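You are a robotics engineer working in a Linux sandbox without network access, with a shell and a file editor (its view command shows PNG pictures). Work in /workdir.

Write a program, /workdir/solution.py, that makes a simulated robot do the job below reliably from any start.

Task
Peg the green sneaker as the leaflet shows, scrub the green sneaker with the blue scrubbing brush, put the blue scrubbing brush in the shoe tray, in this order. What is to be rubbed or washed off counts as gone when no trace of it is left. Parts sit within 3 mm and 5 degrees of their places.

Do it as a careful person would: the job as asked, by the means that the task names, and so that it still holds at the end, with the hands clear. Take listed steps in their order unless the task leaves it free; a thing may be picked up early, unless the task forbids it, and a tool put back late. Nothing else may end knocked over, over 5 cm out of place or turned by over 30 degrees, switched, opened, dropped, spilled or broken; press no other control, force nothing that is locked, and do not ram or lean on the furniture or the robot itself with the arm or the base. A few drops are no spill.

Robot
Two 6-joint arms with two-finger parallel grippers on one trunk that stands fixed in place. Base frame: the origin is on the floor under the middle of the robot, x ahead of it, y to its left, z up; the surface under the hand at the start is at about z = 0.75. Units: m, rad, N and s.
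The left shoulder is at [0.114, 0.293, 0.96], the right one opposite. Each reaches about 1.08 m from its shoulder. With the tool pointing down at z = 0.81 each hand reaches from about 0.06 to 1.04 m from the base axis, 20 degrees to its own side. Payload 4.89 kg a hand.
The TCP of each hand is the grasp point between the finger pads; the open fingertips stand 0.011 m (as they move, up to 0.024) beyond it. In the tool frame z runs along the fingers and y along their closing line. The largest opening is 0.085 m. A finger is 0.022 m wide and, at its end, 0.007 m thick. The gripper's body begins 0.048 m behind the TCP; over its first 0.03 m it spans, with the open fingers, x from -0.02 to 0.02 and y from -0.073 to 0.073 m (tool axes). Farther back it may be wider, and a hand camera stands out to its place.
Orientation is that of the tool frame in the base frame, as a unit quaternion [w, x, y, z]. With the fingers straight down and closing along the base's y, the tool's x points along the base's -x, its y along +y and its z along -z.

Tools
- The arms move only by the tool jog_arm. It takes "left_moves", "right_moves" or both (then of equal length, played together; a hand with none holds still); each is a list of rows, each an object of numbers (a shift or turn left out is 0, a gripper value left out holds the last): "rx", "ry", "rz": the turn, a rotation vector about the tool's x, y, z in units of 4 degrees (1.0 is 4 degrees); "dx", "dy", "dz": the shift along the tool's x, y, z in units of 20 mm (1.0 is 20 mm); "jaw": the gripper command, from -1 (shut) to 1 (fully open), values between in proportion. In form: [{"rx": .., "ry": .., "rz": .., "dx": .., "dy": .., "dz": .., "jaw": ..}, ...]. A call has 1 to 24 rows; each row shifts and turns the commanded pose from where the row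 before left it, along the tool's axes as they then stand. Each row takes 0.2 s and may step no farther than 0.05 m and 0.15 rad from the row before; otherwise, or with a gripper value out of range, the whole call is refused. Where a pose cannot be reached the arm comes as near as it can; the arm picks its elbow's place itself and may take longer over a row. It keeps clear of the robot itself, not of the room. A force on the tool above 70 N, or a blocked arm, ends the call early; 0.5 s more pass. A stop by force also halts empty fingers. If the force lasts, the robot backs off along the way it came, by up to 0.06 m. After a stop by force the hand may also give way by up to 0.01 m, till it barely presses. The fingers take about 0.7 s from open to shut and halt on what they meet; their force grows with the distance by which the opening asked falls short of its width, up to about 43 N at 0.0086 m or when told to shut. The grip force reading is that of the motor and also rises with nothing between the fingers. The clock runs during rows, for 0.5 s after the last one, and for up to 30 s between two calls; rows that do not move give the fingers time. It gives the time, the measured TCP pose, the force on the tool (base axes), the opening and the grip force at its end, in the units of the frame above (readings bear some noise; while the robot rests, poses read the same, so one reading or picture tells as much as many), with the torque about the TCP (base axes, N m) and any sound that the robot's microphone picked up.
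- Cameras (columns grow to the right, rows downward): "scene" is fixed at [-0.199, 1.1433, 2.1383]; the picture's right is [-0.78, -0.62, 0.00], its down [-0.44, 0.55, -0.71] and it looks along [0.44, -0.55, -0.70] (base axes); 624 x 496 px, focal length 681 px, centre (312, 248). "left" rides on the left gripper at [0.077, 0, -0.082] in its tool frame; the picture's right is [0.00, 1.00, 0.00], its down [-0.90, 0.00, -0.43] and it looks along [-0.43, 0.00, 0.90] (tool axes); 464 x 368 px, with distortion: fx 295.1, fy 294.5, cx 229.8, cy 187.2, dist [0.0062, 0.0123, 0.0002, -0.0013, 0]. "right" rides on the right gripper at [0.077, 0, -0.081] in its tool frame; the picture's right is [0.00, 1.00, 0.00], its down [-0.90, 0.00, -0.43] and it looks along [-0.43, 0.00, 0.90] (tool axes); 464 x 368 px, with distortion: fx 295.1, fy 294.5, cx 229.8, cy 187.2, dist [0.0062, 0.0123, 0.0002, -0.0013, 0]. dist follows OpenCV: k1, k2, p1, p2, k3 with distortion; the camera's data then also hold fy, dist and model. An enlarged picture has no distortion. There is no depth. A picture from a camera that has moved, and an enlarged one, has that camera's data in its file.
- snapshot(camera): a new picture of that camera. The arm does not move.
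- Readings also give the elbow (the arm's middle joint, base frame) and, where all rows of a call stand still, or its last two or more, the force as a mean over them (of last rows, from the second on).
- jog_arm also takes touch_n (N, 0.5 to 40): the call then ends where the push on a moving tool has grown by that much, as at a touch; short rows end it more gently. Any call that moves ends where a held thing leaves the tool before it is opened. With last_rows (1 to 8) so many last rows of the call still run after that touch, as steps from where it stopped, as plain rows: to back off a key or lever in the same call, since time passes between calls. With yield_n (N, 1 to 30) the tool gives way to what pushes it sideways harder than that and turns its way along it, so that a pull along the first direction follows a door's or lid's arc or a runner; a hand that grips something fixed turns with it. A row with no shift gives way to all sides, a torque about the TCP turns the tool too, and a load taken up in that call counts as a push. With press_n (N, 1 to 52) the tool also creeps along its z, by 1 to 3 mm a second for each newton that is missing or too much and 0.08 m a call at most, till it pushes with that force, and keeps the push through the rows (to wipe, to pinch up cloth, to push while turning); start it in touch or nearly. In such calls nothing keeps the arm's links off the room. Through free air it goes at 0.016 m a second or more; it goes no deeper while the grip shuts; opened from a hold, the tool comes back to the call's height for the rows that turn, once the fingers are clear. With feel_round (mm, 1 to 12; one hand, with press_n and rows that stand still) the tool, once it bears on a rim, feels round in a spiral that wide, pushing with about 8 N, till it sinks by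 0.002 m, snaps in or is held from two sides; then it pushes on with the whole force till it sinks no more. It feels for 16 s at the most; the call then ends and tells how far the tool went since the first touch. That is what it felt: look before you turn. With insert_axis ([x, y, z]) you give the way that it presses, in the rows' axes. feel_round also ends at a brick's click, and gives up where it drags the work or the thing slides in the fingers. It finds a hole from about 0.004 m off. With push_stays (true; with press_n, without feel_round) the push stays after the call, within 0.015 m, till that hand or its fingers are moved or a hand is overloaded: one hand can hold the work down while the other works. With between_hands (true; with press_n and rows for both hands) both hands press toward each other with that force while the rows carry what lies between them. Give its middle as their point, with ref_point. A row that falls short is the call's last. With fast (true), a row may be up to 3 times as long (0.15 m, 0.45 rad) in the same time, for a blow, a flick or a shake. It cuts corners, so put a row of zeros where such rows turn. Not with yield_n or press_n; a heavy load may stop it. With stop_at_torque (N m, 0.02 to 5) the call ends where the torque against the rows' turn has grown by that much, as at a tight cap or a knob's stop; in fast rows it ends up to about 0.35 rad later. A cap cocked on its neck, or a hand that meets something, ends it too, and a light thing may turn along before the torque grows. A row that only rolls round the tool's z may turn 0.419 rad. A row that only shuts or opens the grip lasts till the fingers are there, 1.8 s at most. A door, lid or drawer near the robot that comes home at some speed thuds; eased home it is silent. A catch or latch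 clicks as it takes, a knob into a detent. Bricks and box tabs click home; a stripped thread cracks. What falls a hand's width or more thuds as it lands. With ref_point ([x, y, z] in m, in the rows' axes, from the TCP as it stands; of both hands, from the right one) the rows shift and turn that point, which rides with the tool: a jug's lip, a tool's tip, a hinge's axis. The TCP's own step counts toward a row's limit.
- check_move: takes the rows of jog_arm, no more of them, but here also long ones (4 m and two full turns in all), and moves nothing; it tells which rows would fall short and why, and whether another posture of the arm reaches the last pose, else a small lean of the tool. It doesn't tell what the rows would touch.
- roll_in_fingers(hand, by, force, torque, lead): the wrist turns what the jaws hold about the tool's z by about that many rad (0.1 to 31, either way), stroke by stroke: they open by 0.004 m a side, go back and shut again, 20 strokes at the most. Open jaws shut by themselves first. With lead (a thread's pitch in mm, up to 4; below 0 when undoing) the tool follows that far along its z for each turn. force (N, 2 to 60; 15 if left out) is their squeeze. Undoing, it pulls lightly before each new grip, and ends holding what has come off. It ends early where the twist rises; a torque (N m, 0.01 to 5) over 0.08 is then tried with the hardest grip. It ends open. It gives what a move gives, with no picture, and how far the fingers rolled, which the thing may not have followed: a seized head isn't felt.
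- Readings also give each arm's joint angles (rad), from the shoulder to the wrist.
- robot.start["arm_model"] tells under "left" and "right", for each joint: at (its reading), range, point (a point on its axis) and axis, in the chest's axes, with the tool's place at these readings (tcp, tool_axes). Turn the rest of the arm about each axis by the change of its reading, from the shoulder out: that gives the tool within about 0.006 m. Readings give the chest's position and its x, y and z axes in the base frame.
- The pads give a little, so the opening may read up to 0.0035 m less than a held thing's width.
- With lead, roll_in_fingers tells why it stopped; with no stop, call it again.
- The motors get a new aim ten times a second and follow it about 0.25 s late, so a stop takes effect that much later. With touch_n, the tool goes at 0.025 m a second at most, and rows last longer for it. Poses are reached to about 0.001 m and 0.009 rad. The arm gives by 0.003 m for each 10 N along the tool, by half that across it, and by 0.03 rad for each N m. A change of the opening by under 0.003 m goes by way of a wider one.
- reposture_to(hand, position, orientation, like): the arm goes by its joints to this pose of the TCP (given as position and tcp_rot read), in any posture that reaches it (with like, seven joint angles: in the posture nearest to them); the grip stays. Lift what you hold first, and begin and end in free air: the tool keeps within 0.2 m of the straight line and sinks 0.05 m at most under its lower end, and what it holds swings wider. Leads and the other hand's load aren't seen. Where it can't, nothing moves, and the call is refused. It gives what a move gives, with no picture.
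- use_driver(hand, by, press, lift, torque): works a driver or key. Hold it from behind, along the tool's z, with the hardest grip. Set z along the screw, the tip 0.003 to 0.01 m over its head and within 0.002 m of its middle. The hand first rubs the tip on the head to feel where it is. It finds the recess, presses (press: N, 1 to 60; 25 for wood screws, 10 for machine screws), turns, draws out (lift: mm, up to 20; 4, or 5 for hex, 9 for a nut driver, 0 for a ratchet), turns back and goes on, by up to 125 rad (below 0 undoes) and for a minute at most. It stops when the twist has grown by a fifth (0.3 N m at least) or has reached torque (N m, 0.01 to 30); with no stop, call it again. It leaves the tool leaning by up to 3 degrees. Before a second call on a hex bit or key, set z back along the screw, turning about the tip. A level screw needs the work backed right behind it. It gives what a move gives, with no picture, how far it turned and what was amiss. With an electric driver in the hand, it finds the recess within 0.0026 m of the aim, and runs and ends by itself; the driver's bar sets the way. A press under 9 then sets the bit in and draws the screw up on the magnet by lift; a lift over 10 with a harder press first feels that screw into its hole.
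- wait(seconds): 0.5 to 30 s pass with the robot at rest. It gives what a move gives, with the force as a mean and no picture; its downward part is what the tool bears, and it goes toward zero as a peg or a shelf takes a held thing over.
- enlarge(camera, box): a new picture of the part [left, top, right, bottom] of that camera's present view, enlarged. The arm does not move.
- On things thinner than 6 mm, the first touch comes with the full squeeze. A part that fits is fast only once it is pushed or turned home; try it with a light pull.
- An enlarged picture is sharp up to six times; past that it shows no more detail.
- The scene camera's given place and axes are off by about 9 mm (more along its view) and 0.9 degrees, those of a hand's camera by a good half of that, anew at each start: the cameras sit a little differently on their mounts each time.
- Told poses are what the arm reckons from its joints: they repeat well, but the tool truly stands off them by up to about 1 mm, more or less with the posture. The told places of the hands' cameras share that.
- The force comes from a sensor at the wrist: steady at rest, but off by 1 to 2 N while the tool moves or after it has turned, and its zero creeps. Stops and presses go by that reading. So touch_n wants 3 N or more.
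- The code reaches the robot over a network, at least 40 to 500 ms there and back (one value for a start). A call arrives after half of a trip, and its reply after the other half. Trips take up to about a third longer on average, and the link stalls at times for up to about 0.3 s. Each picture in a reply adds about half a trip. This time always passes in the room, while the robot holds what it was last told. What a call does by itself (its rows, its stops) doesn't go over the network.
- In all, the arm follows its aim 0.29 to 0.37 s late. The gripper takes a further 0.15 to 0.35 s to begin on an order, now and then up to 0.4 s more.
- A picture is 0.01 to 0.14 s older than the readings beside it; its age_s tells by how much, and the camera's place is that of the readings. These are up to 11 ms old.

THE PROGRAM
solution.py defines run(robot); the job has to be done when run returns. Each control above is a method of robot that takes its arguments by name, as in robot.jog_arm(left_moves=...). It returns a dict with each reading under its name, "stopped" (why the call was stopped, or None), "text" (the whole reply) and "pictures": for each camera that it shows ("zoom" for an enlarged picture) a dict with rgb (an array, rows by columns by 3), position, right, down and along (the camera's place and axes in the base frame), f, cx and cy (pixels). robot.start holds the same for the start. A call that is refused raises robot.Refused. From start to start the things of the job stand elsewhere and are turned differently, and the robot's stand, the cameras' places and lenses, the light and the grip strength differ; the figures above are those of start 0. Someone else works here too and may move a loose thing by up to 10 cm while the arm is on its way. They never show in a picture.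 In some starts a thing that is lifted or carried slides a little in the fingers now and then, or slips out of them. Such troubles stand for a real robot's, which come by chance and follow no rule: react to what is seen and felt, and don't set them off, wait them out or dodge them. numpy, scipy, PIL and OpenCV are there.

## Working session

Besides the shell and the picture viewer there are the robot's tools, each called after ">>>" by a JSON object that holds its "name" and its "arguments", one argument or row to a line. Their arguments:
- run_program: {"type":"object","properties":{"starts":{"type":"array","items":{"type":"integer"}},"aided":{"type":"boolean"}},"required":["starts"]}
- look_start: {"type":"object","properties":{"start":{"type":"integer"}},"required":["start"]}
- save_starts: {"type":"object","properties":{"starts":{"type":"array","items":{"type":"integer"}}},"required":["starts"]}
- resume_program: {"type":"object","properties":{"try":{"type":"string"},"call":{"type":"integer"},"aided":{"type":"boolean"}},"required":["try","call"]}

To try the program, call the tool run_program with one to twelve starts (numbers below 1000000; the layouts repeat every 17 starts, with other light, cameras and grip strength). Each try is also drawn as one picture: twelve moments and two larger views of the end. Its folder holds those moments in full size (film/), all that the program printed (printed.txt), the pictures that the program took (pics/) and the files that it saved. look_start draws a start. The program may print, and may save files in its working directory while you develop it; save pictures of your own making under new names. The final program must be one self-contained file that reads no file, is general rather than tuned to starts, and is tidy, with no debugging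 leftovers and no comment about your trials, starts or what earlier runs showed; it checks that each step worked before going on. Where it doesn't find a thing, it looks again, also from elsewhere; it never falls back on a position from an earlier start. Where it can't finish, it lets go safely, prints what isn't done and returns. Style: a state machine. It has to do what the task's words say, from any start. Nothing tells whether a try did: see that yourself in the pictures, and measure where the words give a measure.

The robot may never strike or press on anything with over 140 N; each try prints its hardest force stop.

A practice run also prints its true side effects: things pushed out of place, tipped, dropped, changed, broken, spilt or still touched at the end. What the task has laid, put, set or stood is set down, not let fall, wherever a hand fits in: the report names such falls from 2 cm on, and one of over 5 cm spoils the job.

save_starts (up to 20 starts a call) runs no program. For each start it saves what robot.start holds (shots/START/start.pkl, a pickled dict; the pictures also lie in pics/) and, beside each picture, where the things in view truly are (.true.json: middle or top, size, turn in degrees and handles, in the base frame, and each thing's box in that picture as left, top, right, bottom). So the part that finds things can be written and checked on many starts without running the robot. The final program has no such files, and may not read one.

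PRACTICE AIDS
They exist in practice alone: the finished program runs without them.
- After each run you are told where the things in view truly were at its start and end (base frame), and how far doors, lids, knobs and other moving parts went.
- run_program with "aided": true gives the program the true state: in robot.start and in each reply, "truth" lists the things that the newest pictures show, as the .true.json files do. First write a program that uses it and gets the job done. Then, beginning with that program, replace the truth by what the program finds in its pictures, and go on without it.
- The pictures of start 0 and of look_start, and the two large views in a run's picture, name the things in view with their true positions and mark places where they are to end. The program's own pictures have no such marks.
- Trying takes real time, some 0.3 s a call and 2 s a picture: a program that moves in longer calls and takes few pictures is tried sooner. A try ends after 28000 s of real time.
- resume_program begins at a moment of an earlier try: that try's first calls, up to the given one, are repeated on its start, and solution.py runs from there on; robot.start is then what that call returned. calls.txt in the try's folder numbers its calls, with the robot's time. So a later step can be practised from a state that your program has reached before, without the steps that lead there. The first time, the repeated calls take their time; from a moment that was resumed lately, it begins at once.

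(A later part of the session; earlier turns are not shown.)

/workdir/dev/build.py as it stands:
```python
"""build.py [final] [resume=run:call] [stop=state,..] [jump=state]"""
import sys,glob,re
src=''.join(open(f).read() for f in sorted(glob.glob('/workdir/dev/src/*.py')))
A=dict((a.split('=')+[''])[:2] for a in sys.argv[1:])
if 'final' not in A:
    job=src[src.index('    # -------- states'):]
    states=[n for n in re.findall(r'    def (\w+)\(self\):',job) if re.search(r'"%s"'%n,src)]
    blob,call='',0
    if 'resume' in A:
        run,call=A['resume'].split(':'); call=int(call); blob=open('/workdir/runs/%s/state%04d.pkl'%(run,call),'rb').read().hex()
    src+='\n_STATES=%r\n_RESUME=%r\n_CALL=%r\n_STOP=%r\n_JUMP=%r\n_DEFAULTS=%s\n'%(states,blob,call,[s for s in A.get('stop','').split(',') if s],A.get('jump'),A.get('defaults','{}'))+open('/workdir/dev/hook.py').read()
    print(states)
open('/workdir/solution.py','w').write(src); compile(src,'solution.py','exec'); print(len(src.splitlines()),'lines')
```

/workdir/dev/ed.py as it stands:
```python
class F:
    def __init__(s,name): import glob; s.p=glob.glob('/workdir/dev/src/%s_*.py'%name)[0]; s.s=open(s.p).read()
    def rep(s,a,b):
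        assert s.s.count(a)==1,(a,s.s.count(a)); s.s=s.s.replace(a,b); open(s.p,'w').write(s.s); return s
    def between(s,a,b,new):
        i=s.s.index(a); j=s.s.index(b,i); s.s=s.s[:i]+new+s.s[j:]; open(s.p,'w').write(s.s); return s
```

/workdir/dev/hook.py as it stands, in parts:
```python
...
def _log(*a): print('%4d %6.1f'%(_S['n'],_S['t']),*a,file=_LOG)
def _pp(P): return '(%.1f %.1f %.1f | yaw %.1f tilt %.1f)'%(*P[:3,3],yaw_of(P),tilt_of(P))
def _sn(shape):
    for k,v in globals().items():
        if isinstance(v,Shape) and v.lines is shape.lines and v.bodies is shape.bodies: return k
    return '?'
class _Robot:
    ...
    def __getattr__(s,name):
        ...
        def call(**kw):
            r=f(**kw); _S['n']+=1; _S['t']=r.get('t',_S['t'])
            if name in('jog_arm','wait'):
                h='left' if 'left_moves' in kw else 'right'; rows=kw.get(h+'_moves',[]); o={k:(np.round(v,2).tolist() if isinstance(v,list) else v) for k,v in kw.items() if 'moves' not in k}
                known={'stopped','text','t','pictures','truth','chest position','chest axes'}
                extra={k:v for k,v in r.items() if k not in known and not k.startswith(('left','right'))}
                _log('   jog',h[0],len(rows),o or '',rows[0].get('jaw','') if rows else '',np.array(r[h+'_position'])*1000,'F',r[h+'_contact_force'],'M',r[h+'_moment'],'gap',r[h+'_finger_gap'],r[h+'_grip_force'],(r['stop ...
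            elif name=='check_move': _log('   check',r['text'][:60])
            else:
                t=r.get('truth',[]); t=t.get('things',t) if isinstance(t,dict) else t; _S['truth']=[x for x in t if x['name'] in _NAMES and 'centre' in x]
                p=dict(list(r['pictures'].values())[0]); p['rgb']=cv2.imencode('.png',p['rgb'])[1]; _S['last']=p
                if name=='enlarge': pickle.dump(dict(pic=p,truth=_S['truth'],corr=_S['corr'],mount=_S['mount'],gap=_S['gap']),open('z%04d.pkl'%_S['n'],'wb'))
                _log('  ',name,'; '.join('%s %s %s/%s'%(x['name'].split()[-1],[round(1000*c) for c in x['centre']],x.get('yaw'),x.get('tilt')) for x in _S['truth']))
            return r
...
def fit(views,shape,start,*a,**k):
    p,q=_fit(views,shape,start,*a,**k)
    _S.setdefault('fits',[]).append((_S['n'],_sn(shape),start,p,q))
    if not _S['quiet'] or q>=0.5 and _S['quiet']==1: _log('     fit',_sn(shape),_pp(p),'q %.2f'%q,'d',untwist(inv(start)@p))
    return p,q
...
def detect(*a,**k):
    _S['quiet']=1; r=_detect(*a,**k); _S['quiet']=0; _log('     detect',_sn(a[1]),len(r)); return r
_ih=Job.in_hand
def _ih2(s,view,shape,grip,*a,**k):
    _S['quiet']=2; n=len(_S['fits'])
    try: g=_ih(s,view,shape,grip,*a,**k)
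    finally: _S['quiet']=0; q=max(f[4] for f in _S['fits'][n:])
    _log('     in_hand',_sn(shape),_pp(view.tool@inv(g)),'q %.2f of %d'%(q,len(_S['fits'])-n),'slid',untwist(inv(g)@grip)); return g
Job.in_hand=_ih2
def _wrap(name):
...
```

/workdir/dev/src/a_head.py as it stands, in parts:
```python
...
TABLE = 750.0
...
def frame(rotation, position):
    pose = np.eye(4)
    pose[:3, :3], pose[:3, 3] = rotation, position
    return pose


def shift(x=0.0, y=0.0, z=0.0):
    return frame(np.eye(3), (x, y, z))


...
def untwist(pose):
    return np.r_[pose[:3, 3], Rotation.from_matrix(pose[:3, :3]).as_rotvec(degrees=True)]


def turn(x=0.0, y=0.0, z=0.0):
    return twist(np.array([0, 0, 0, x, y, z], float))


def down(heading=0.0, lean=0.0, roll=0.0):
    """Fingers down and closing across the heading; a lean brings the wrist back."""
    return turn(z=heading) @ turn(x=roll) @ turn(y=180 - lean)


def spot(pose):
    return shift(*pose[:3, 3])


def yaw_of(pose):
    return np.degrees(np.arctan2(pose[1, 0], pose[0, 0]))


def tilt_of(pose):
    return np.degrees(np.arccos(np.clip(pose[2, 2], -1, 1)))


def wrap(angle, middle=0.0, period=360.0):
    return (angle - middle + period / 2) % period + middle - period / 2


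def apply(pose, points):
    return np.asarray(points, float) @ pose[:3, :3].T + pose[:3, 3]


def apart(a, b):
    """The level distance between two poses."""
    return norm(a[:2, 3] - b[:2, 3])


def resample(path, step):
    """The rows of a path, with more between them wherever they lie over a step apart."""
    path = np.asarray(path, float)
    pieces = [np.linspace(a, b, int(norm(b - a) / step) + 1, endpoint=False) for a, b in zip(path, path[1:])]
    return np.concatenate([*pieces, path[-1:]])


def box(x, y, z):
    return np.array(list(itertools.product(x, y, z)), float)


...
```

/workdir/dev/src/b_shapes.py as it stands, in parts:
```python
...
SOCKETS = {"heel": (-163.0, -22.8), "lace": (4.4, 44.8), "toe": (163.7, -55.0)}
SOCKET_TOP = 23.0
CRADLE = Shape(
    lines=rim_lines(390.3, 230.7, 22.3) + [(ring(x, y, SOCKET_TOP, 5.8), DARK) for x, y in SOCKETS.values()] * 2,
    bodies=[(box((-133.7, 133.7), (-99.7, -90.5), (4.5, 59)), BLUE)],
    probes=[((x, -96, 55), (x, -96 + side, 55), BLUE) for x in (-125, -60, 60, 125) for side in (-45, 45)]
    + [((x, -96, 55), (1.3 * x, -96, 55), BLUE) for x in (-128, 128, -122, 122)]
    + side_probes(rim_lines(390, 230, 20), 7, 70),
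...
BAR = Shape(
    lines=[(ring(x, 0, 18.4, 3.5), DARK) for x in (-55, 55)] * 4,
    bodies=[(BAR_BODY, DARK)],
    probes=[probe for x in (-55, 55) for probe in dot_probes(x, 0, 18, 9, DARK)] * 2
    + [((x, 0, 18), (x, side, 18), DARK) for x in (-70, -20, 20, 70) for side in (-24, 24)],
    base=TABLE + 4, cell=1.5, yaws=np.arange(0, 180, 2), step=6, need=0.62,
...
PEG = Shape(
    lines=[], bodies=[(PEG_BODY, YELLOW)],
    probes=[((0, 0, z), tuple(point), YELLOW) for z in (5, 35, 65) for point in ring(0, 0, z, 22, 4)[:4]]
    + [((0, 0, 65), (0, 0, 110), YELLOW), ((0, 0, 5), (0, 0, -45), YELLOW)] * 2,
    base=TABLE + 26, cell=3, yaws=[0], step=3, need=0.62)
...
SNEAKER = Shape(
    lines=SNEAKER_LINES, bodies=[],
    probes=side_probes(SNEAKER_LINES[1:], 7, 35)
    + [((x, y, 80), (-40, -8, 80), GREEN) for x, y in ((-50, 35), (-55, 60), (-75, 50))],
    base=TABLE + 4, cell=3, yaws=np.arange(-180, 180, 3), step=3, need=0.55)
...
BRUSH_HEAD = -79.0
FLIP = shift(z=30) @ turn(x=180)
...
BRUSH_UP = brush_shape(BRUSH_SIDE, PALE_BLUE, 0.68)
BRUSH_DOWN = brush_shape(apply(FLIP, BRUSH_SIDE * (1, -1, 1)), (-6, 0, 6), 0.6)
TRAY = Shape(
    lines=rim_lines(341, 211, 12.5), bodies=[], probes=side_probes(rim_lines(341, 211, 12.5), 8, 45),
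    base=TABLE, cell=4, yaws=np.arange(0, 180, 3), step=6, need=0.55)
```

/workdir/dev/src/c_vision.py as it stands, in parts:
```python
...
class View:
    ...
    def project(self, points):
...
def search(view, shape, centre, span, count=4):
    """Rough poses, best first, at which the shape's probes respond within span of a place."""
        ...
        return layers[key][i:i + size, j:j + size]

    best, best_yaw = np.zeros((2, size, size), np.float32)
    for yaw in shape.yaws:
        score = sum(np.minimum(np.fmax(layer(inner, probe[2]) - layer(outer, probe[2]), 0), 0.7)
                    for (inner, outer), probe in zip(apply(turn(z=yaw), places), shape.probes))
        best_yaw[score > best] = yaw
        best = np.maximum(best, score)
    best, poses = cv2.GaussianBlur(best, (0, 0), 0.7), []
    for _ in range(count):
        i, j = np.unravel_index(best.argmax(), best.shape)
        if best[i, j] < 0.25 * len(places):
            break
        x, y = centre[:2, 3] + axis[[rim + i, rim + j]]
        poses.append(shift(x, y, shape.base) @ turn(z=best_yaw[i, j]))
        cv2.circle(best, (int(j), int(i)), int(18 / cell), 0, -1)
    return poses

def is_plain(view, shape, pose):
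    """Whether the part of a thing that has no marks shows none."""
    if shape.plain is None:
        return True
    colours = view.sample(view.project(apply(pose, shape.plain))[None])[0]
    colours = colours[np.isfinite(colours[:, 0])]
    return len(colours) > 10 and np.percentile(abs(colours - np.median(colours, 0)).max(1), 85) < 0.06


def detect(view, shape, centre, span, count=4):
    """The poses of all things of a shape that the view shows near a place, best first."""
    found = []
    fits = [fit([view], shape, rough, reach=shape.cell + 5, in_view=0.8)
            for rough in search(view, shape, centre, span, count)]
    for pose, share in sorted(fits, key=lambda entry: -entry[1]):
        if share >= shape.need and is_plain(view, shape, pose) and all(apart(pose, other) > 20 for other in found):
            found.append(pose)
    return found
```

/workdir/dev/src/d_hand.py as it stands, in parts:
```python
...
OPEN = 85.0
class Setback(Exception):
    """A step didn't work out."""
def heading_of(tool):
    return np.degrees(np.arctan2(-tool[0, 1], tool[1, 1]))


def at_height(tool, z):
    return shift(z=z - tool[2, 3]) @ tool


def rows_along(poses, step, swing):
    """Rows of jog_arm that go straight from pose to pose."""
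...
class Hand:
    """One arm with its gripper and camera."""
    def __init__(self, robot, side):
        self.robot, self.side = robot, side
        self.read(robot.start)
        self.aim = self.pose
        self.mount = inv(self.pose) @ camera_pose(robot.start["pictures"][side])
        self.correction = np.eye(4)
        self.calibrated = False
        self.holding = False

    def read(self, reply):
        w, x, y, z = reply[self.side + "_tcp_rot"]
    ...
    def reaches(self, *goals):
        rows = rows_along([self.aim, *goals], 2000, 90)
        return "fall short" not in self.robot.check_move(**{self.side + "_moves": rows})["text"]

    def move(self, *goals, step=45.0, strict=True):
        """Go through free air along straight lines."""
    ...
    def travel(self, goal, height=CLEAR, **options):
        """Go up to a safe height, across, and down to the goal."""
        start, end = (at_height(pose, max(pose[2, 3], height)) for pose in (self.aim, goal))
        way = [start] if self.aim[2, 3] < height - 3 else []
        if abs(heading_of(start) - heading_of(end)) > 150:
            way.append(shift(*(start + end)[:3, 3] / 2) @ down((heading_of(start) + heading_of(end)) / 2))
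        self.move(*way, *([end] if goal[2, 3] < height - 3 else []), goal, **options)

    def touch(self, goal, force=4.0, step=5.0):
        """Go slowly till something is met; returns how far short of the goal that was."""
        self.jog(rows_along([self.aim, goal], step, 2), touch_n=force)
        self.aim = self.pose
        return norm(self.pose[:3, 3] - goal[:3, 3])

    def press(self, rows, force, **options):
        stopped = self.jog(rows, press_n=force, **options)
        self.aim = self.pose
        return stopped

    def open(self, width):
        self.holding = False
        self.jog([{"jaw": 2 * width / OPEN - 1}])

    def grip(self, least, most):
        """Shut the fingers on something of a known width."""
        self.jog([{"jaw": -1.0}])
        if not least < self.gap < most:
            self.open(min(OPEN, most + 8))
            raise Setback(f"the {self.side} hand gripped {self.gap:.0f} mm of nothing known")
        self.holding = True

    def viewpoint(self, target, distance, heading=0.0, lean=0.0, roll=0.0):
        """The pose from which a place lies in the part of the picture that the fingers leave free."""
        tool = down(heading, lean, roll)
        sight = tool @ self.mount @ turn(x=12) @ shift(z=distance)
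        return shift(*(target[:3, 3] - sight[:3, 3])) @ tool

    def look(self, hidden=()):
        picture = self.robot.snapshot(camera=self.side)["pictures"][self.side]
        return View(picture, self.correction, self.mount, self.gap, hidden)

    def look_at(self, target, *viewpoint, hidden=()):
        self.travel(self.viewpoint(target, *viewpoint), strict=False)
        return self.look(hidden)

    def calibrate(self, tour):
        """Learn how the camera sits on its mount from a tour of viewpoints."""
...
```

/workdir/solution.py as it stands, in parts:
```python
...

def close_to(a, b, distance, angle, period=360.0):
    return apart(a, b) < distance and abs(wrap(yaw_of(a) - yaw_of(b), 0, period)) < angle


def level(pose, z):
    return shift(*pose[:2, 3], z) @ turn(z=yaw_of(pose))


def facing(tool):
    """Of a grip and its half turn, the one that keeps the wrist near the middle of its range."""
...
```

View /tmp/m.png

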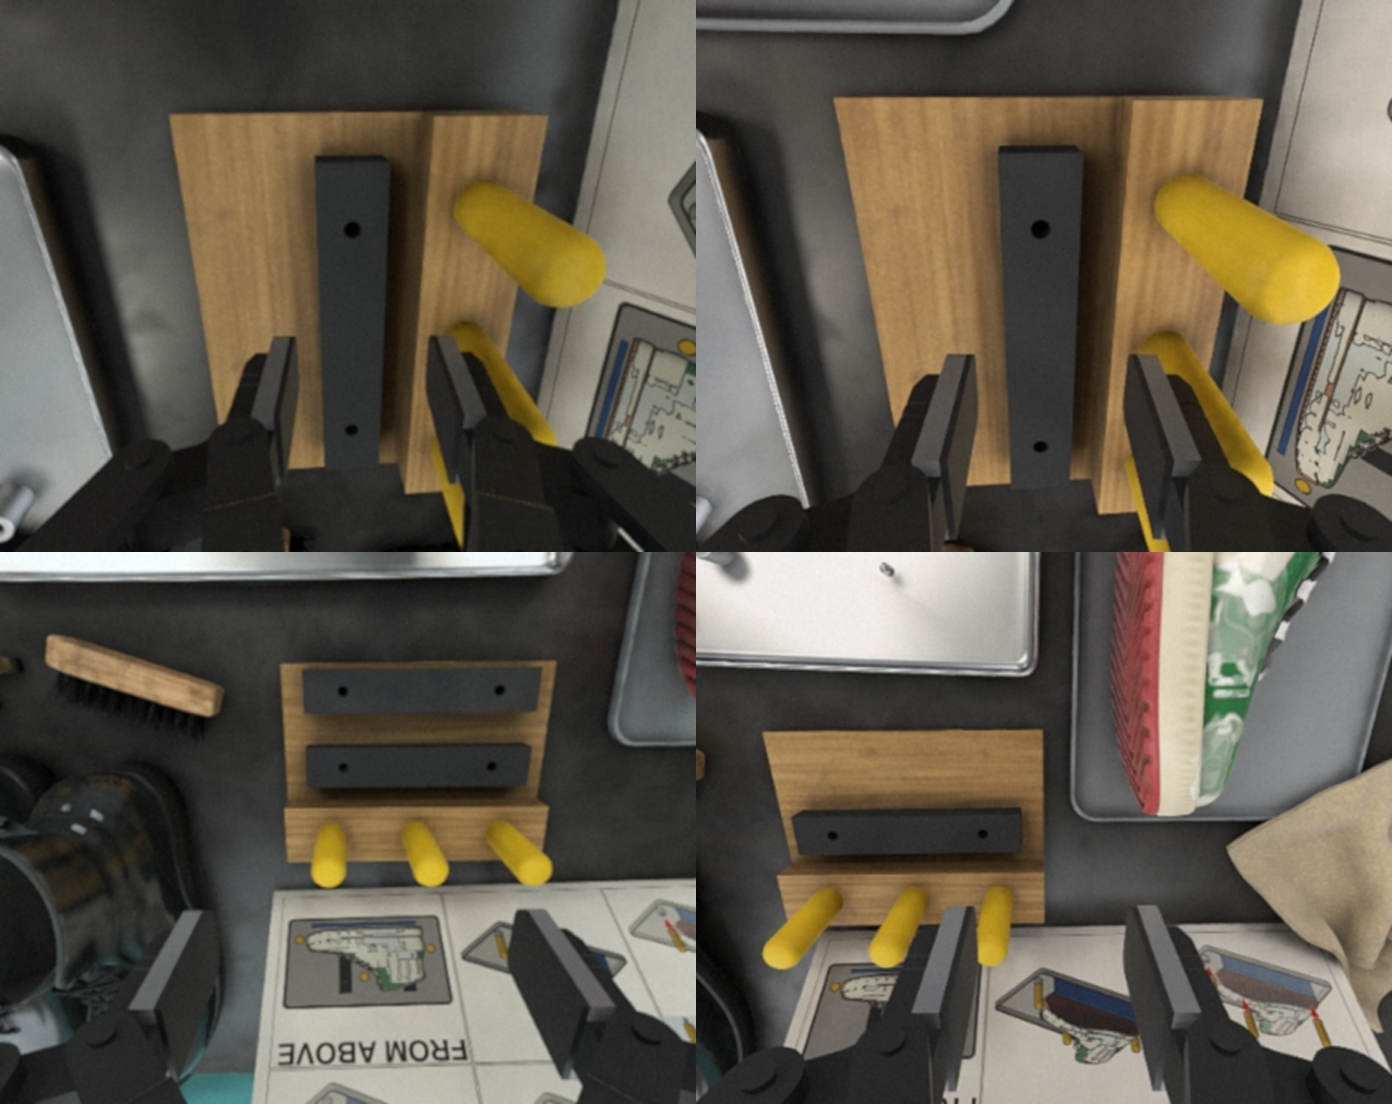

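```bash
cd /workdir/dev; cp -r src /tmp/src_v1; cat > /tmp/e1.py <<'E'
exec(open('/workdir/dev/ed.py').read())
c=F('c')
c.between('    best, poses = cv2.GaussianBlur','def is_plain','''    best = cv2.GaussianBlur(best, (0, 0), 0.7)
    around = cv2.dilate(best, np.ones((2 * int(8 / cell) + 1,) * 2))
    peaks = np.argwhere((best == around) & (best > 0.25 * len(places)))
    return [shift(*centre[:2, 3] + axis[[rim + i, rim + j]], shape.base) @ turn(z=best_yaw[i, j])
            for i, j in sorted(peaks.tolist(), key=lambda peak: -best[tuple(peak)])[:count]]


''')
c.rep('''            for rough in search(view, shape, centre, span, count)]''','''            for rough in [level(centre, shape.base), *search(view, shape, centre, span, count)]]''')
a=F('a')
a.rep('''def yaw_of(pose):''','''def level(pose, z):
    return shift(*pose[:2, 3], z) @ turn(z=yaw_of(pose))


def yaw_of(pose):''')
a.rep('''def resample(''','''def close_to(a, b, distance, angle, period=360.0):
    return apart(a, b) < distance and abs(wrap(yaw_of(a) - yaw_of(b), 0, period)) < angle


def resample(''')
d=F('d')
d.rep('''    def grip(self, least, most):
''','''    def take(self, grip, height, least, most, short=4.0):
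        """Come down on a thing from a height and grip it."""
        self.move(shift(z=height) @ grip, step=18)
        if self.touch(grip, 5) > short:
            raise Setback(f"the {self.side} hand met something on its way down")
        self.grip(least, most)

    def release(self, width, height=50.0):
        self.open(width)
        self.move(shift(z=height) @ self.aim, step=15, strict=False)

    def grip(self, least, most):
''')
d.rep('''        self.holding = True
''','''        self.holding, self.taken_at = True, self.pose
''')
d.rep('''        self.holding = False

    def read''','''        self.holding, self.taken_at = False, None

    def read''')
E
python /tmp/e1.py
cat > src/e_job.py <<'E'
# ---------------------------------------------------------------- the job

# Where on the table to look first.
TRAY_AREA, CRADLE_AREA = shift(650, 420, 800), shift(610, 70, 760)
RACK_AREA, BRUSH_AREA = shift(820, 170, 770), shift(570, -420, 760)
SHOULDER = shift(114, 293, 960)
RIGHT_PARK = shift(480, -400, 1080) @ down()
LEFT_PARK = shift(520, 380, 1080) @ down()

# Viewpoints: place, distance, heading, lean, roll.
LEFT_TOUR = [(TRAY_AREA, 460, 0, -5), (TRAY_AREA, 300, 70, 10), (TRAY_AREA, 290, 0, 22),
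             (TRAY_AREA, 300, -70, 10), (RACK_AREA, 300, -80, 0, 12), (RACK_AREA, 300, 0, 15),
             (shift(700, 200, 760), 500, 0, -5)]
RIGHT_TOUR = [(BRUSH_AREA, 480, 0, 0), (BRUSH_AREA, 330, 60, 10), (BRUSH_AREA, 310, 0, 22),
              (BRUSH_AREA, 350, -60, 10), (BRUSH_AREA, 400, 0, -10)]
# Further looks for a thing that isn't seen: shift in x and y, distance as a multiple, heading, lean.
SWEEP = [(0, 0, 1, 0, -5), (-60, 0, 1.2, -30, 0), (0, -130, 1, 0, 0), (0, 130, 1, 0, 0),
         (100, 0, 1, 0, 8), (-130, 0, 1, 0, -10)]

# The leaflet's places in the cradle's frame.
BAR_PLACES = [shift(x, 0, 4) @ turn(z=90) for x in (51, -100)]
SNEAKER_PLACE = shift(0.6, -2.4, 22)
PEG_PLACES = {name: shift(x, y, SOCKET_TOP) for name, (x, y) in SOCKETS.items()}

# The tool's pose in the frame of the thing that it holds.
BAR_GRIP = shift(z=27.5) @ down()
SNEAKER_GRIP = shift(80, -46, 64) @ turn(x=3) @ down(-4)
HANDLE_GRIP = shift(10, 0, 25) @ down(180)
HEAD_GRIP = shift(BRUSH_HEAD, 0, 42) @ down(180)
HANDOVER = shift(530, -330, 1040) @ turn(x=110) @ down()

# Stations of the brush on the sneaker: x, y, height, lean toward the toe and toward the laces, and
# how far the head's middle lies heelward of the station. Strokes toward the toe would swing the
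# sneaker on the bars, so the forefoot is only pulled over, toward the heel.
PULLS = [[(119, -40, 93, 28, 8, -14), (119, -40, 93, 28, 8, 8), (105, -40, 99, 19, 8, 8), (85, -42, 104, 8, 6, 8),
          (60, -42, 108, 0, 5, 8), (35, -42, 106, -7, 5, 8), (5, -42, 101, -13, 2, 8)],
         [(119, -35, 91, 28, 16, -14), (119, -35, 91, 28, 16, 8), (95, -31, 98, 12, 20, 8), (60, -28, 101, 2, 20, 8),
          (25, -22, 100, -5, 17, 8), (0, -12, 95, -5, 14, 8)]]
# Lanes rubbed to and fro, each with its stroke along the handle and across it.
RUBS = [([(5, -42, 101, -13, 0, 0), (-55, -42, 89, -7, 0, 0), (-100, -42, 83, -10, 0, 0)], (0, 10)),
        ([(-5, -10, 94, -5, 14, 0), (-30, -8, 91, -5, 8, 0), (-70, -12, 88, -7, 3, 0)], (0, 10)),
        ([(-100, -42, 83, -10, 0, 0), (-115, -42, 79, -17, 0, -3), (-128, -42, 74, -28, 0, -8),
          (-132, -42, 71, -33, 0, -8)], (15, 0)),
        ([(-85, 30, 86, -8, 0, 0), (-105, 30, 80, -19, 0, 0), (-120, 30, 74, -32, 0, -2),
          (-127, 29, 68, -40, 0, -4)], (15, 0))]
SCRUB_FORCE = 3.0


def facing(tool):
    """Of a grip and its half turn, the one that keeps the wrist near the middle of its range."""
    return tool if -135 < heading_of(tool) < 45 else tool @ turn(z=180)


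class Job:
    """The state machine. Each state does one step, checks it and names the next state."""

    def __init__(self, robot):
        self.left, self.right = Hand(robot, "left"), Hand(robot, "right")
        self.cradle, self.sneaker, self.tray = CRADLE_AREA, TRAY_AREA, TRAY_AREA
        self.brush, self.rack = BRUSH_AREA, RACK_AREA
        self.filled, self.place = [], None   # the places done and the one in work
        self.grip = None                     # the tool's pose in the frame of what it holds

    # -------- finding and seating

    def find(self, hand, shape, near, distance, span=150, wanted=lambda pose: True, count=5, hidden=()):
        """Look, from one viewpoint after another, for things of a shape. Returns them and the view."""
        for x, y, farther, heading, lean in SWEEP:
            target = shift(x, y) @ near
            view = hand.look_at(target, distance * farther, heading, lean, hidden=hidden)
            found = [pose for pose in detect(view, shape, target, span, count) if wanted(pose)]
            if found:
                return found, view
        raise Setback("what was looked for wasn't seen")

    def find_cradle(self):
        (self.cradle, *_), view = self.find(self.left, CRADLE, self.cradle, 350)
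        return view

    def is_loose(self, pose):
        return all(apart(pose, self.cradle @ place) > 12 for place in self.filled)

    def hover_over(self, hand, shape, pose, grip_for, height, opening):
        """Bring the open hand over a thing and see it there once more. Returns its pose."""
        hand.open(opening)
        for _ in range(3):
            hand.travel(shift(z=height) @ grip_for(pose))
            view = hand.look()
            seen, share = fit([view], shape, pose)
            if share >= shape.need and close_to(seen, pose, 8, 5):
                return seen
            found = detect(view, shape, pose, 110)
            if not found:
                break
            pose = min(found, key=lambda other: apart(other, pose))
        raise Setback("the thing is no longer where it was seen")

    def in_hand(self, shape, slack):
        """See how the thing lies in the left hand's fingers, in which it may have slid."""
        view, best, most = self.left.look(), None, 0.0
        for slide, sink, pitch in itertools.product((0, -8, 8, -16, 16), (0, 6), (0, -10, 10, -20, 20)):
            start = view.tool @ shift(slide, 0, sink) @ turn(y=pitch) @ inv(self.grip)
            pose, share = fit([view], shape, start, slack, 5.0, 0.3)
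            if share > most + 0.04:
                best, most = pose, share
            if most > 0.8:
                break
        if most < 0.45:
            raise Setback("what the hand holds isn't seen in it")
        self.grip = inv(best) @ view.tool

    def seat(self, goal, height):
        """Lower a part from a height over its pins or socket and push it home."""
        hand = self.left
        hand.move(shift(z=height) @ goal, step=15)
        downward = {"insert_axis": (-goal[2, :3]).tolist()}
        hand.touch(shift(z=-5) @ goal, 6)
        for radius in (3, 6):
            if 3.5 < hand.pose[2, 3] - goal[2, 3] < 21:
                hand.press([{}] * 4, 12, feel_round=radius, **downward)
        if hand.pose[2, 3] - goal[2, 3] > 3.5:
            hand.move(shift(z=height) @ goal, step=10)
            raise Setback("the part doesn't go home")
        hand.press([{}] * 6, 12, **downward)

    # -------- states

    def survey(self):
        self.right.travel(RIGHT_PARK)
        self.left.calibrate(LEFT_TOUR)
        return "check_bars"

    def check_bars(self):
        view = self.find_cradle()
        self.filled, self.place = [], None
        for place in BAR_PLACES[::-1]:
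            pose, share = fit([view], BAR, self.cradle @ place)
            if share >= BAR.need and close_to(pose, self.cradle @ place, 2.5, 2):
                self.filled.append(place)
            else:
                self.place = place
        return "check_sneaker" if self.place is None else "take_bar"

    def take_bar(self):
        """Grip a bar by its middle; one that lies too near the pegs for that is first drawn out."""
        hand = self.left
        bars, view = self.find(hand, BAR, self.rack, 320, wanted=self.is_loose, count=8)
        bar = min(bars, key=lambda pose: pose[0, 3])
        pegs = [(inv(bar) @ peg)[:2, 3] for peg in detect(view, PEG, bar, 130, 6)]
        beside = sorted((peg for peg in pegs if abs(peg[0]) < 100 and abs(peg[1]) < 72), key=norm)
        offset = np.eye(4)
        if beside:
            along, away = beside[0][0], -np.sign(beside[0][1])
            offset = shift(along - np.copysign(32.5, along), 2.5 * away, 8.5)
        bar = self.hover_over(hand, BAR, bar, lambda pose: facing(pose @ offset @ BAR_GRIP), 75, 40)
        bar = level(bar, BAR.base)
        hand.take(facing(bar @ offset @ BAR_GRIP), 40, 26, 33, short=2.5)
        self.grip = inv(bar) @ hand.aim
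        if beside:
            hand.move(bar @ shift(0, 45 * away, 4) @ self.grip, step=8)
            hand.touch(shift(z=-5) @ hand.aim)
            hand.release(44)
            return "take_bar"
        self.grip = BAR_GRIP
        hand.move(shift(z=20) @ hand.aim, step=10)
        return "set_bar"

    def set_bar(self):
        hand, place = self.left, self.cradle @ self.place
        hand.travel(shift(z=35) @ place @ self.grip, 885, step=30)
        self.in_hand(BAR, (10, 1, 4, 1, 6, 1))
        self.seat(place @ self.grip, 20)
        hand.release(44)
        return "check_bars"

    def sneaker_shape(self):
        on_bars = apart(self.sneaker, self.cradle) < 60
        return SNEAKER._replace(base=TABLE + 22) if on_bars else SNEAKER

    def check_sneaker(self):
        """See whether the sneaker lies on the bars as the leaflet shows."""
        (self.sneaker, *_), view = self.find(self.left, self.sneaker_shape(), at_height(self.sneaker, 830), 320, 180)
        if apart(self.sneaker, self.cradle) < 60:
            seen, share = fit([view], CRADLE, self.cradle)
            if share < 0.4:
                self.find_cradle()
            else:
                self.cradle = seen
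        return "check_pegs" if close_to(self.sneaker, self.cradle @ SNEAKER_PLACE, 1.5, 1) else "take_sneaker"

    def take_sneaker(self):
        hand, shape = self.left, self.sneaker_shape()
        sneaker = self.hover_over(hand, shape, self.sneaker, lambda pose: pose @ SNEAKER_GRIP, 110, OPEN)
        if apart(sneaker, self.sneaker) > 4:
            self.sneaker = sneaker
        hand.take(level(self.sneaker, shape.base) @ SNEAKER_GRIP, 60, 62, 80, short=6)
        self.grip = SNEAKER_GRIP
        hand.move(shift(z=20) @ hand.aim, step=8)
        return "lay_sneaker"

    def lay_sneaker(self):
        """Lower the sneaker clear of the fence, then bring it to its place and set it down."""
        hand, place = self.left, self.cradle @ SNEAKER_PLACE
        if apart(self.sneaker, place) > 10:
            hand.travel(place @ shift(0, 6, 55) @ self.grip, 903, step=22)
        self.sneaker = place
        self.in_hand(SNEAKER, (8, 3, 5, 4, 8, 4))
        hand.move(place @ shift(0, 4, 22) @ self.grip, place @ shift(z=8) @ self.grip, step=8)
        if hand.touch(shift(z=-8) @ place @ self.grip, 6) > 18:
            raise Setback("the sneaker met something over the bars")
        hand.release(OPEN, 60)
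        return "check_sneaker"

    def check_pegs(self):
        view = self.left.look_at(self.cradle @ shift(z=60), 330, -10, 15)
        self.filled, self.place = [], None
        for name, place in reversed(PEG_PLACES.items()):
            pose, share = fit([view], PEG, self.cradle @ place, (5, 5, 5, 2, 2, 0.01), in_view=0.2)
            if share >= 0.35 and norm((pose - self.cradle @ place)[:3, 3]) < 4:
                self.filled.append(place)
            else:
                self.place = name
        return "take_brush" if self.place is None else "take_peg"

    def take_peg(self):
        hand = self.left
        pegs, _ = self.find(hand, PEG, self.rack @ shift(50), 330, 180, wanted=self.is_loose, count=6)
        peg = max(pegs, key=lambda pose: apart(pose, SHOULDER))
        heading = turn(z=np.degrees(np.arctan2(*(peg - SHOULDER)[1::-1, 3])))
        for lean in (0, 10, 20, 28):
            self.grip = shift(z=72) @ down(0, lean)
            if hand.reaches(*(shift(15, 0, z) @ spot(peg) @ heading @ self.grip for z in (55, 0))):
                break

        def grip_for(pose):
            return shift(*pose[:2, 3], PEG.base) @ heading @ self.grip

        hand.take(grip_for(self.hover_over(hand, PEG, peg, grip_for, 55, 40)), 30, 18, 25)
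        hand.move(shift(z=26) @ hand.aim, step=8)
        hand.move(shift(-50) @ at_height(hand.aim, 985), step=30)
        return "set_peg"

    def set_peg(self):
        hand = self.left
        side = {"heel": 0, "lace": -45, "toe": 0 if tilt_of(self.grip) > 167 else 180}[self.place]
        place = self.cradle @ PEG_PLACES[self.place] @ turn(z=side)
        hand.travel(at_height(place @ self.grip, 985), step=30)
        self.in_hand(PEG, (4, 0.7, 3, 0.7, 5, 0.01))
        hand.move(at_height(place @ self.grip, 985), step=20)
        self.seat(place @ self.grip, 90)
        hand.release(32, 60)
        return "check_pegs"

    def take_brush(self):
        """The right hand takes the brush by its handle."""
        hand = self.right
        self.left.travel(shift(560, 200, 1080) @ down())
        if not hand.calibrated:
            hand.calibrate(RIGHT_TOUR)
        (brush, *_), _ = self.find(hand, BRUSH_UP, self.brush, 360, 200)
        brush = self.hover_over(hand, BRUSH_UP, brush, lambda pose: level(pose, TABLE) @ HANDLE_GRIP, 110, 45)
        self.brush = level(brush, TABLE)
        hand.take(self.brush @ HANDLE_GRIP, 35, 14, 27)
        hand.move(shift(z=40) @ hand.aim, step=15)
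        return "hand_over"

    def hand_over(self):
        """The right hand turns the brush over and the left takes it by the head."""
        left, right = self.left, self.right
        right.travel(spot(HANDOVER) @ down(), 1000, step=30)
        right.move(HANDOVER, step=35)
        brush = right.aim @ inv(HANDLE_GRIP) @ FLIP
        left.open(70)
        left.move(shift(600, 0, 1100) @ down(), brush @ HEAD_GRIP @ shift(z=-100))
        view = left.look()
        starts = [brush @ shift(10, 0, 24) @ turn(y=pitch) @ shift(slide - 10, 0, -24)
                  for slide in (0, -12, 12) for pitch in (0, -12, 12)]
        brush, share = max((fit([view], BRUSH_DOWN, start, (10, 3, 2, 3, 6, 2)) for start in starts),
                           key=lambda entry: entry[1])
        if share < 0.5:
            raise Setback("the brush isn't seen in the right hand")
        left.move(brush @ HEAD_GRIP @ shift(z=-30), step=20)
        if left.touch(brush @ HEAD_GRIP, 4) > 5:
            raise Setback("the fingers met something before the brush")
        left.grip(42, 52)
        right.open(50)
        right.move(right.aim @ shift(z=-70), step=25)
        self.grip = HEAD_GRIP
        left.move(shift(600, -50, 1030) @ down(), step=30)
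        right.move(RIGHT_PARK)
        return "scrub"

    def station(self, station, stroke=(0, 0), lift=0.0):
        """The tool's pose that puts the bristles on a station of the sneaker."""
        x, y, z, toeward, laceward, off = station
        head = level(self.sneaker, TABLE + 22) @ shift(x, y, z) @ turn(y=toeward) @ turn(x=-laceward) @ turn(z=-90)
        return head @ shift(stroke[0] - BRUSH_HEAD, -stroke[1] - off, lift) @ self.grip

    def check_brush(self):
        self.in_hand(BRUSH_DOWN, (8, 1, 3, 2, 6, 3))

    def scrub(self):
        hand = self.left
        for lane in PULLS * 4:
            hand.travel(self.station(lane[0], lift=25), 935, step=35)
            self.check_brush()
            hand.move(self.station(lane[0], lift=4), step=15)
            hand.press([{}] * 2 + rows_along([self.station(stop) for stop in resample(lane, 13)], 45, 8), SCRUB_FORCE)
        for lane, stroke in RUBS:
            hand.travel(self.station(lane[0], lift=25), 935, step=35)
            self.check_brush()
            hand.move(self.station(lane[0], lift=9), step=15)
            hand.touch(self.station(lane[0], lift=-10), 3, 3)
            stops = [lane[0]] * 4 + list(resample(lane, 3)) + [lane[-1]] * 4
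            poses = [self.station(stop, np.multiply(stroke, way)) for stop, way in zip(stops, itertools.cycle((0, 1, 0, -1)))]
            hand.press(rows_along(poses, 45, 8), SCRUB_FORCE)
            hand.move(hand.aim @ shift(z=-25), step=20)
        return "inspect"

    def inspect(self):
        hand = self.left
        for x, side in ((-85, 1), (75, -1)):
            for roll in (-18, 15):
                target = self.sneaker @ shift(x, -10, 85)
                hand.travel(shift(0, 0, 0) @ hand.viewpoint(target, 240, 0, -8, roll) @ shift(0, -75 * side, 0))
                view = hand.look()
                u, v = view.project(target[:3, 3])
                hand.robot.enlarge(camera="left", box=[int(k) for k in (max(u - 115, 0), max(v - 92, 0), min(u + 115, 464), min(v + 92, 368))])
        return "stow"

    def stow(self):
        """Lay the brush in the middle of the tray."""
        hand = self.left
        hidden = [apply(inv(self.grip), box((-120, 30), (-27, 27), (22, 28)))]
        (self.tray, *_), _ = self.find(hand, TRAY, at_height(self.tray, 760), 430, hidden=hidden)
        place = shift(*self.tray[:2, 3], TABLE + 4) @ turn(z=wrap(yaw_of(self.tray), 180, 180))
        hand.travel(shift(z=50) @ place @ self.grip, step=30)
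        self.check_brush()
        hand.move(shift(z=20) @ place @ self.grip, step=15)
        hand.touch(shift(z=-10) @ place @ self.grip, 3, 3)
        hand.release(66)
        (self.brush, *_), _ = self.find(hand, BRUSH_DOWN, place, 350)
        hand.travel(LEFT_PARK)
        return "done"

    def run(self):
        state, setbacks, visits = "survey", Counter(), Counter()
        while state != "done":
            try:
                visits[state] += 1
                if visits[state] > 8:
                    print("Not done:", state)
                    return
                state = getattr(self, state)()
            except Setback as reason:
                print(f"{state}: {reason}")
                setbacks[state] += 1
                if setbacks[state] > 1:
                    print("Not done:", state)
                    return


def run(robot):
    Job(robot).run()


E
python - <<'E'
s=open('/workdir/dev/hook.py').read()
a=s.index('def _ih2'); b=s.index('Job.in_hand=_ih2')
s=s[:a]+'''def _ih2(s,shape,*a,**k):
    _S['quiet']=2; n=len(_S.setdefault('fits',[])); g0=s.grip
    try: _ih(s,shape,*a,**k)
    finally: _S['quiet']=0; q=max([f[4] for f in _S['fits'][n:]]+[0])
    _log('     in_hand',_sn(shape),_pp(s.left.pose@inv(s.grip)),'q %.2f of %d'%(q,len(_S['fits'])-n),'slid',untwist(g0@inv(s.grip)))
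'''+s[b:]
s=s.replace("(r['stopped'] or '')[:110],extra or '')","(r['stopped'] or '')[11:].replace('hand): the force on the tool changed by as much as was asked','touch')[:70].split('; the comm')[0],{k:str(v)[:60] for k,v in extra.items() if 'row' not in str(v)} or '')")
open('/workdir/dev/hook.py','w').write(s)
E
grep -n "heading_of" -A1 src/d_hand.py | head -20; python build.py stop=take_brush
```

```text
11:def heading_of(tool):
12-    return np.degrees(np.arctan2(-tool[0, 1], tool[1, 1]))
--
84:        if abs(heading_of(start) - heading_of(end)) > 150:
85:            way.append(shift(*(start + end)[:3, 3] / 2) @ down((heading_of(start) + heading_of(end)) / 2))
86-        self.move(*way, *([end] if goal[2, 3] < height - 3 else []), goal, **options)
['survey', 'check_bars', 'take_bar', 'set_bar', 'check_sneaker', 'take_sneaker', 'lay_sneaker', 'check_pegs', 'take_peg', 'set_peg', 'take_brush', 'hand_over', 'scrub', 'inspect', 'stow']
1004 lines
```

```bash
cd /workdir/dev; python - <<'E'
exec(open('/workdir/dev/ed.py').read())
F('d').rep("    return np.degrees(np.arctan2(-tool[0, 1], tool[1, 1]))","    return wrap(np.degrees(np.arctan2(-tool[0, 1], tool[1, 1])), 20)")
E
python build.py stop=take_brush
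cat > /workdir/dev/lg <<'E'
#!/bin/bash
# lg RUN [from-call] [to-call] : compact log
awk -v a=${2:-0} -v b=${3:-99999} '$1>=a && $1<=b' /workdir/runs/$1/log.txt | grep -v "snapshot\|enlarge\|detect\|   check" | awk '!(/ fit / && /q 0\.[0-4]/ && 0)' | sed 's/  */ /g; s/, /,/g' | cut -c1-${W:-190}
E
chmod +x lg
```

```text
['survey', 'check_bars', 'take_bar', 'set_bar', 'check_sneaker', 'take_sneaker', 'lay_sneaker', 'check_pegs', 'take_peg', 'set_peg', 'take_brush', 'hand_over', 'scrub', 'inspect', 'stow']
1004 lines
```

>>> {"name": "run_program", "arguments": {
  "starts": [43,45,53,38],
  "aided": true
}}

```text
start 43: the program crashed; ended at 0 s after 0 calls; force stops 0; side effects: none; picture: runs/020_start43/film.png
truly, at the start (base frame, m): scrubbing cradle middle [0.551, 0.167, 0.779], turned -90.0 degrees; rest bar middle [0.727, 0.246, 0.763], turned -176.0 degrees; rest bar middle [0.795, 0.27, 0.763], turned 1.0 degrees; holding peg middle [0.847, 0.336, 0.802], turned -89.0 degrees; holding peg middle [0.847, 0.271, 0.802], turned -89.0 degrees; holding peg middle [0.848, 0.206, 0.802], turned -89.0 degrees; green sneaker middle [0.593, 0.52, 0.804], turned -1.0 degrees; blue scrubbing brush middle [0.539, -0.353, 0.765], turned -111.0 degrees; soap pump middle [0.649, -0.448, 0.912], slid to -0.0 (shut 0.0, open 0.01); pump top middle [0.648, -0.444, 0.823], turned -90.0 degrees; red water dipper middle [0.564, -0.599, 0.812], turned -113.0 degrees; soap pump bottle middle [0.648, -0.444, 0.813], turned -90.0 degrees; white spray cap middle [0.739, -0.482, 0.867], turned -102.0 degrees; white cleaner spray button middle [0.742, -0.439, 0.856], slid to -0.0 (shut 0.0, open 0.004); clear spray cap middle [0.742, -0.439, 0.848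], turned -90.0 degrees; waterproofing spray can middle [0.739, -0.482, 0.805], turned -102.0 degrees
truly, at the end (base frame, m): scrubbing cradle middle [0.551, 0.167, 0.779], turned -90.0 degrees; rest bar middle [0.727, 0.246, 0.763], turned -176.0 degrees; rest bar middle [0.795, 0.27, 0.763], turned 1.0 degrees; holding peg middle [0.847, 0.336, 0.802], turned -89.0 degrees; holding peg middle [0.847, 0.271, 0.802], turned -89.0 degrees; holding peg middle [0.848, 0.206, 0.802], turned -89.0 degrees; green sneaker middle [0.593, 0.52, 0.804], turned -1.0 degrees; blue scrubbing brush middle [0.539, -0.353, 0.765], turned -111.0 degrees; soap pump middle [0.649, -0.448, 0.912], slid to -0.0 (shut 0.0, open 0.01); pump top middle [0.648, -0.444, 0.823], turned -90.0 degrees; red water dipper middle [0.564, -0.599, 0.812], turned -113.0 degrees; soap pump bottle middle [0.648, -0.444, 0.813], turned -90.0 degrees; white spray cap middle [0.739, -0.482, 0.867], turned -102.0 degrees; white cleaner spray button middle [0.742, -0.439, 0.856], slid to -0.0 (shut 0.0, open 0.004); clear spray cap middle [0.742, -0.439, 0.848], turned -90.0 degrees; waterproofing spray can middle [0.739, -0.482, 0.805], turned -102.0 degrees
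truly, parts that move: soap pump slides from 0 (shut) to 10 (open) mm: -0 at the start, -0 to -0 on the way, -0 at the end; white cleaner spray button slides from 0 (shut) to 4 (open) mm: -0 at the start, -0 to -0 on the way, -0 at the end
Traceback (most recent call last):
  File "solution.py", line 1002, in run
    try: job.run()
         ~~~~~~~^^
  File "solution.py", line 907, in run
    state = getattr(self, state)()
  File "solution.py", line 984, in g
    pickle.dump((name,d),open('state%04d.pkl'%_S['n'],'wb')); _log('STATE',name)
    ~~~~~~~~~~~^^^^^^^^^^^^^^^^^^^^^^^^^^^^^^^^^^^^^^^^^^^^^
AttributeError: Can't get local object 'run.<locals>.<lambda>'

start 45: the program crashed; ended at 0 s after 0 calls; force stops 0; side effects: none; picture: runs/020_start45/film.png
truly, at the start (base frame, m): scrubbing cradle middle [0.588, 0.075, 0.779], turned -90.0 degrees; rest bar middle [0.769, 0.173, 0.763], turned -3.0 degrees; rest bar middle [0.823, 0.17, 0.763], turned -3.0 degrees; holding peg middle [0.878, 0.231, 0.802], turned -93.0 degrees; holding peg middle [0.875, 0.167, 0.802], turned -93.0 degrees; holding peg middle [0.871, 0.102, 0.802], turned -93.0 degrees; green sneaker middle [0.652, 0.401, 0.804], turned 180.0 degrees; blue scrubbing brush middle [0.594, -0.424, 0.765], turned -86.0 degrees; new stud middle [0.578, 0.573, 0.776], turned -90.0 degrees; shoe tray middle [0.651, 0.402, 0.756], turned 90.0 degrees; new stud middle [0.632, 0.573, 0.776], turned -90.0 degrees; new stud middle [0.578, 0.627, 0.776], turned -90.0 degrees; stud block middle [0.605, 0.6, 0.759], turned -90.0 degrees; new stud middle [0.632, 0.627, 0.776], turned -90.0 degrees
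truly, at the end (base frame, m): scrubbing cradle middle [0.588, 0.075, 0.779], turned -90.0 degrees; rest bar middle [0.769, 0.173, 0.763], turned -3.0 degrees; rest bar middle [0.823, 0.17, 0.763], turned -3.0 degrees; holding peg middle [0.878, 0.231, 0.802], turned -93.0 degrees; holding peg middle [0.875, 0.167, 0.802], turned -93.0 degrees; holding peg middle [0.871, 0.102, 0.802], turned -93.0 degrees; green sneaker middle [0.652, 0.401, 0.804], turned 180.0 degrees; blue scrubbing brush middle [0.594, -0.424, 0.765], turned -86.0 degrees; new stud middle [0.578, 0.573, 0.776], turned -90.0 degrees; shoe tray middle [0.651, 0.402, 0.756], turned 90.0 degrees; new stud middle [0.632, 0.573, 0.776], turned -90.0 degrees; new stud middle [0.578, 0.627, 0.776], turned -90.0 degrees; stud block middle [0.605, 0.6, 0.759], turned -90.0 degrees; new stud middle [0.632, 0.627, 0.776], turned -90.0 degrees
Traceback (most recent call last):
  File "solution.py", line 1002, in run
    try: job.run()
         ~~~~~~~^^
  File "solution.py", line 907, in run
    state = getattr(self, state)()
  File "solution.py", line 984, in g
    pickle.dump((name,d),open('state%04d.pkl'%_S['n'],'wb')); _log('STATE',name)
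    ~~~~~~~~~~~^^^^^^^^^^^^^^^^^^^^^^^^^^^^^^^^^^^^^^^^^^^^^
AttributeError: Can't get local object 'run.<locals>.<lambda>'

start 53: the program crashed; ended at 0 s after 0 calls; force stops 0; side effects: none; picture: runs/020_start53/film.png
truly, at the start (base frame, m): scrubbing cradle middle [0.656, -0.026, 0.779], turned -92.0 degrees; rest bar middle [0.831, 0.07, 0.763], turned 0.0 degrees; rest bar middle [0.885, 0.07, 0.763], turned 0.0 degrees; holding peg middle [0.937, 0.135, 0.802], turned -90.0 degrees; holding peg middle [0.937, 0.07, 0.802], turned -90.0 degrees; holding peg middle [0.937, 0.005, 0.802], turned -90.0 degrees; green sneaker middle [0.71, 0.296, 0.804], turned 0.0 degrees; blue scrubbing brush middle [0.609, -0.554, 0.765], turned -101.0 degrees; new stud middle [0.628, 0.473, 0.776], turned -90.0 degrees; new stud middle [0.628, 0.527, 0.776], turned -90.0 degrees; new stud middle [0.682, 0.473, 0.776], turned -90.0 degrees; stud block middle [0.655, 0.5, 0.759], turned -90.0 degrees; new stud middle [0.682, 0.527, 0.776], turned -90.0 degrees; shoe tray middle [0.71, 0.295, 0.756], turned -90.0 degrees; black-bristled shoe brush middle [0.831, -0.131, 0.768], turned -108.0 degrees; rugby boot middle [0.67, 0.742, 0.859], turned -90.0 degrees
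truly, at the end (base frame, m): scrubbing cradle middle [0.656, -0.026, 0.779], turned -92.0 degrees; rest bar middle [0.831, 0.07, 0.763], turned 0.0 degrees; rest bar middle [0.885, 0.07, 0.763], turned 0.0 degrees; holding peg middle [0.937, 0.135, 0.802], turned -90.0 degrees; holding peg middle [0.937, 0.07, 0.802], turned -90.0 degrees; holding peg middle [0.937, 0.005, 0.802], turned -90.0 degrees; green sneaker middle [0.71, 0.296, 0.804], turned 0.0 degrees; blue scrubbing brush middle [0.609, -0.554, 0.765], turned -101.0 degrees; new stud middle [0.628, 0.473, 0.776], turned -90.0 degrees; new stud middle [0.628, 0.527, 0.776], turned -90.0 degrees; new stud middle [0.682, 0.473, 0.776], turned -90.0 degrees; stud block middle [0.655, 0.5, 0.759], turned -90.0 degrees; new stud middle [0.682, 0.527, 0.776], turned -90.0 degrees; shoe tray middle [0.71, 0.295, 0.756], turned -90.0 degrees; black-bristled shoe brush middle [0.831, -0.131, 0.768], turned -108.0 degrees; rugby boot middle [0.67, 0.742, 0.859], turned -90.0 degrees
Traceback (most recent call last):
  File "solution.py", line 1002, in run
    try: job.run()
         ~~~~~~~^^
  File "solution.py", line 907, in run
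    state = getattr(self, state)()
  File "solution.py", line 984, in g
    pickle.dump((name,d),open('state%04d.pkl'%_S['n'],'wb')); _log('STATE',name)
    ~~~~~~~~~~~^^^^^^^^^^^^^^^^^^^^^^^^^^^^^^^^^^^^^^^^^^^^^
AttributeError: Can't get local object 'run.<locals>.<lambda>'

start 38: the program crashed; ended at 0 s after 0 calls; force stops 0; side effects: none; picture: runs/020_start38/film.png
truly, at the start (base frame, m): scrubbing cradle middle [0.565, 0.015, 0.779], turned -90.0 degrees; rest bar middle [0.729, 0.118, 0.763], turned 0.0 degrees; rest bar middle [0.783, 0.118, 0.763], turned 0.0 degrees; holding peg middle [0.835, 0.183, 0.802], turned -90.0 degrees; holding peg middle [0.835, 0.118, 0.802], turned -90.0 degrees; holding peg middle [0.836, 0.053, 0.802], turned -90.0 degrees; green sneaker middle [0.593, 0.352, 0.804], turned 2.0 degrees; blue scrubbing brush middle [0.523, -0.496, 0.765], turned -111.0 degrees; shoe tray middle [0.593, 0.352, 0.756], turned -88.0 degrees; new stud middle [0.528, 0.523, 0.776], turned -90.0 degrees; new stud middle [0.582, 0.523, 0.776], turned -90.0 degrees; new stud middle [0.528, 0.577, 0.776], turned -90.0 degrees; stud block middle [0.555, 0.55, 0.759], turned -90.0 degrees; new stud middle [0.582, 0.577, 0.776], turned -90.0 degrees; worn stud middle [0.543, 0.713, 0.91], turned -90.0 degrees; worn stud middle [0.593, 0.713, 0.91], turned -90.0 degrees
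truly, at the end (base frame, m): scrubbing cradle middle [0.565, 0.015, 0.779], turned -90.0 degrees; rest bar middle [0.729, 0.118, 0.763], turned 0.0 degrees; rest bar middle [0.783, 0.118, 0.763], turned 0.0 degrees; holding peg middle [0.835, 0.183, 0.802], turned -90.0 degrees; holding peg middle [0.835, 0.118, 0.802], turned -90.0 degrees; holding peg middle [0.836, 0.053, 0.802], turned -90.0 degrees; green sneaker middle [0.593, 0.352, 0.804], turned 2.0 degrees; blue scrubbing brush middle [0.523, -0.496, 0.765], turned -111.0 degrees; shoe tray middle [0.593, 0.352, 0.756], turned -88.0 degrees; new stud middle [0.528, 0.523, 0.776], turned -90.0 degrees; new stud middle [0.582, 0.523, 0.776], turned -90.0 degrees; new stud middle [0.528, 0.577, 0.776], turned -90.0 degrees; stud block middle [0.555, 0.55, 0.759], turned -90.0 degrees; new stud middle [0.582, 0.577, 0.776], turned -90.0 degrees; worn stud middle [0.543, 0.713, 0.91], turned -90.0 degrees; worn stud middle [0.593, 0.713, 0.91], turned -90.0 degrees
Traceback (most recent call last):
  File "solution.py", line 1002, in run
    try: job.run()
         ~~~~~~~^^
  File "solution.py", line 907, in run
    state = getattr(self, state)()
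  File "solution.py", line 984, in g
    pickle.dump((name,d),open('state%04d.pkl'%_S['n'],'wb')); _log('STATE',name)
    ~~~~~~~~~~~^^^^^^^^^^^^^^^^^^^^^^^^^^^^^^^^^^^^^^^^^^^^^
AttributeError: Can't get local object 'run.<locals>.<lambda>'
```

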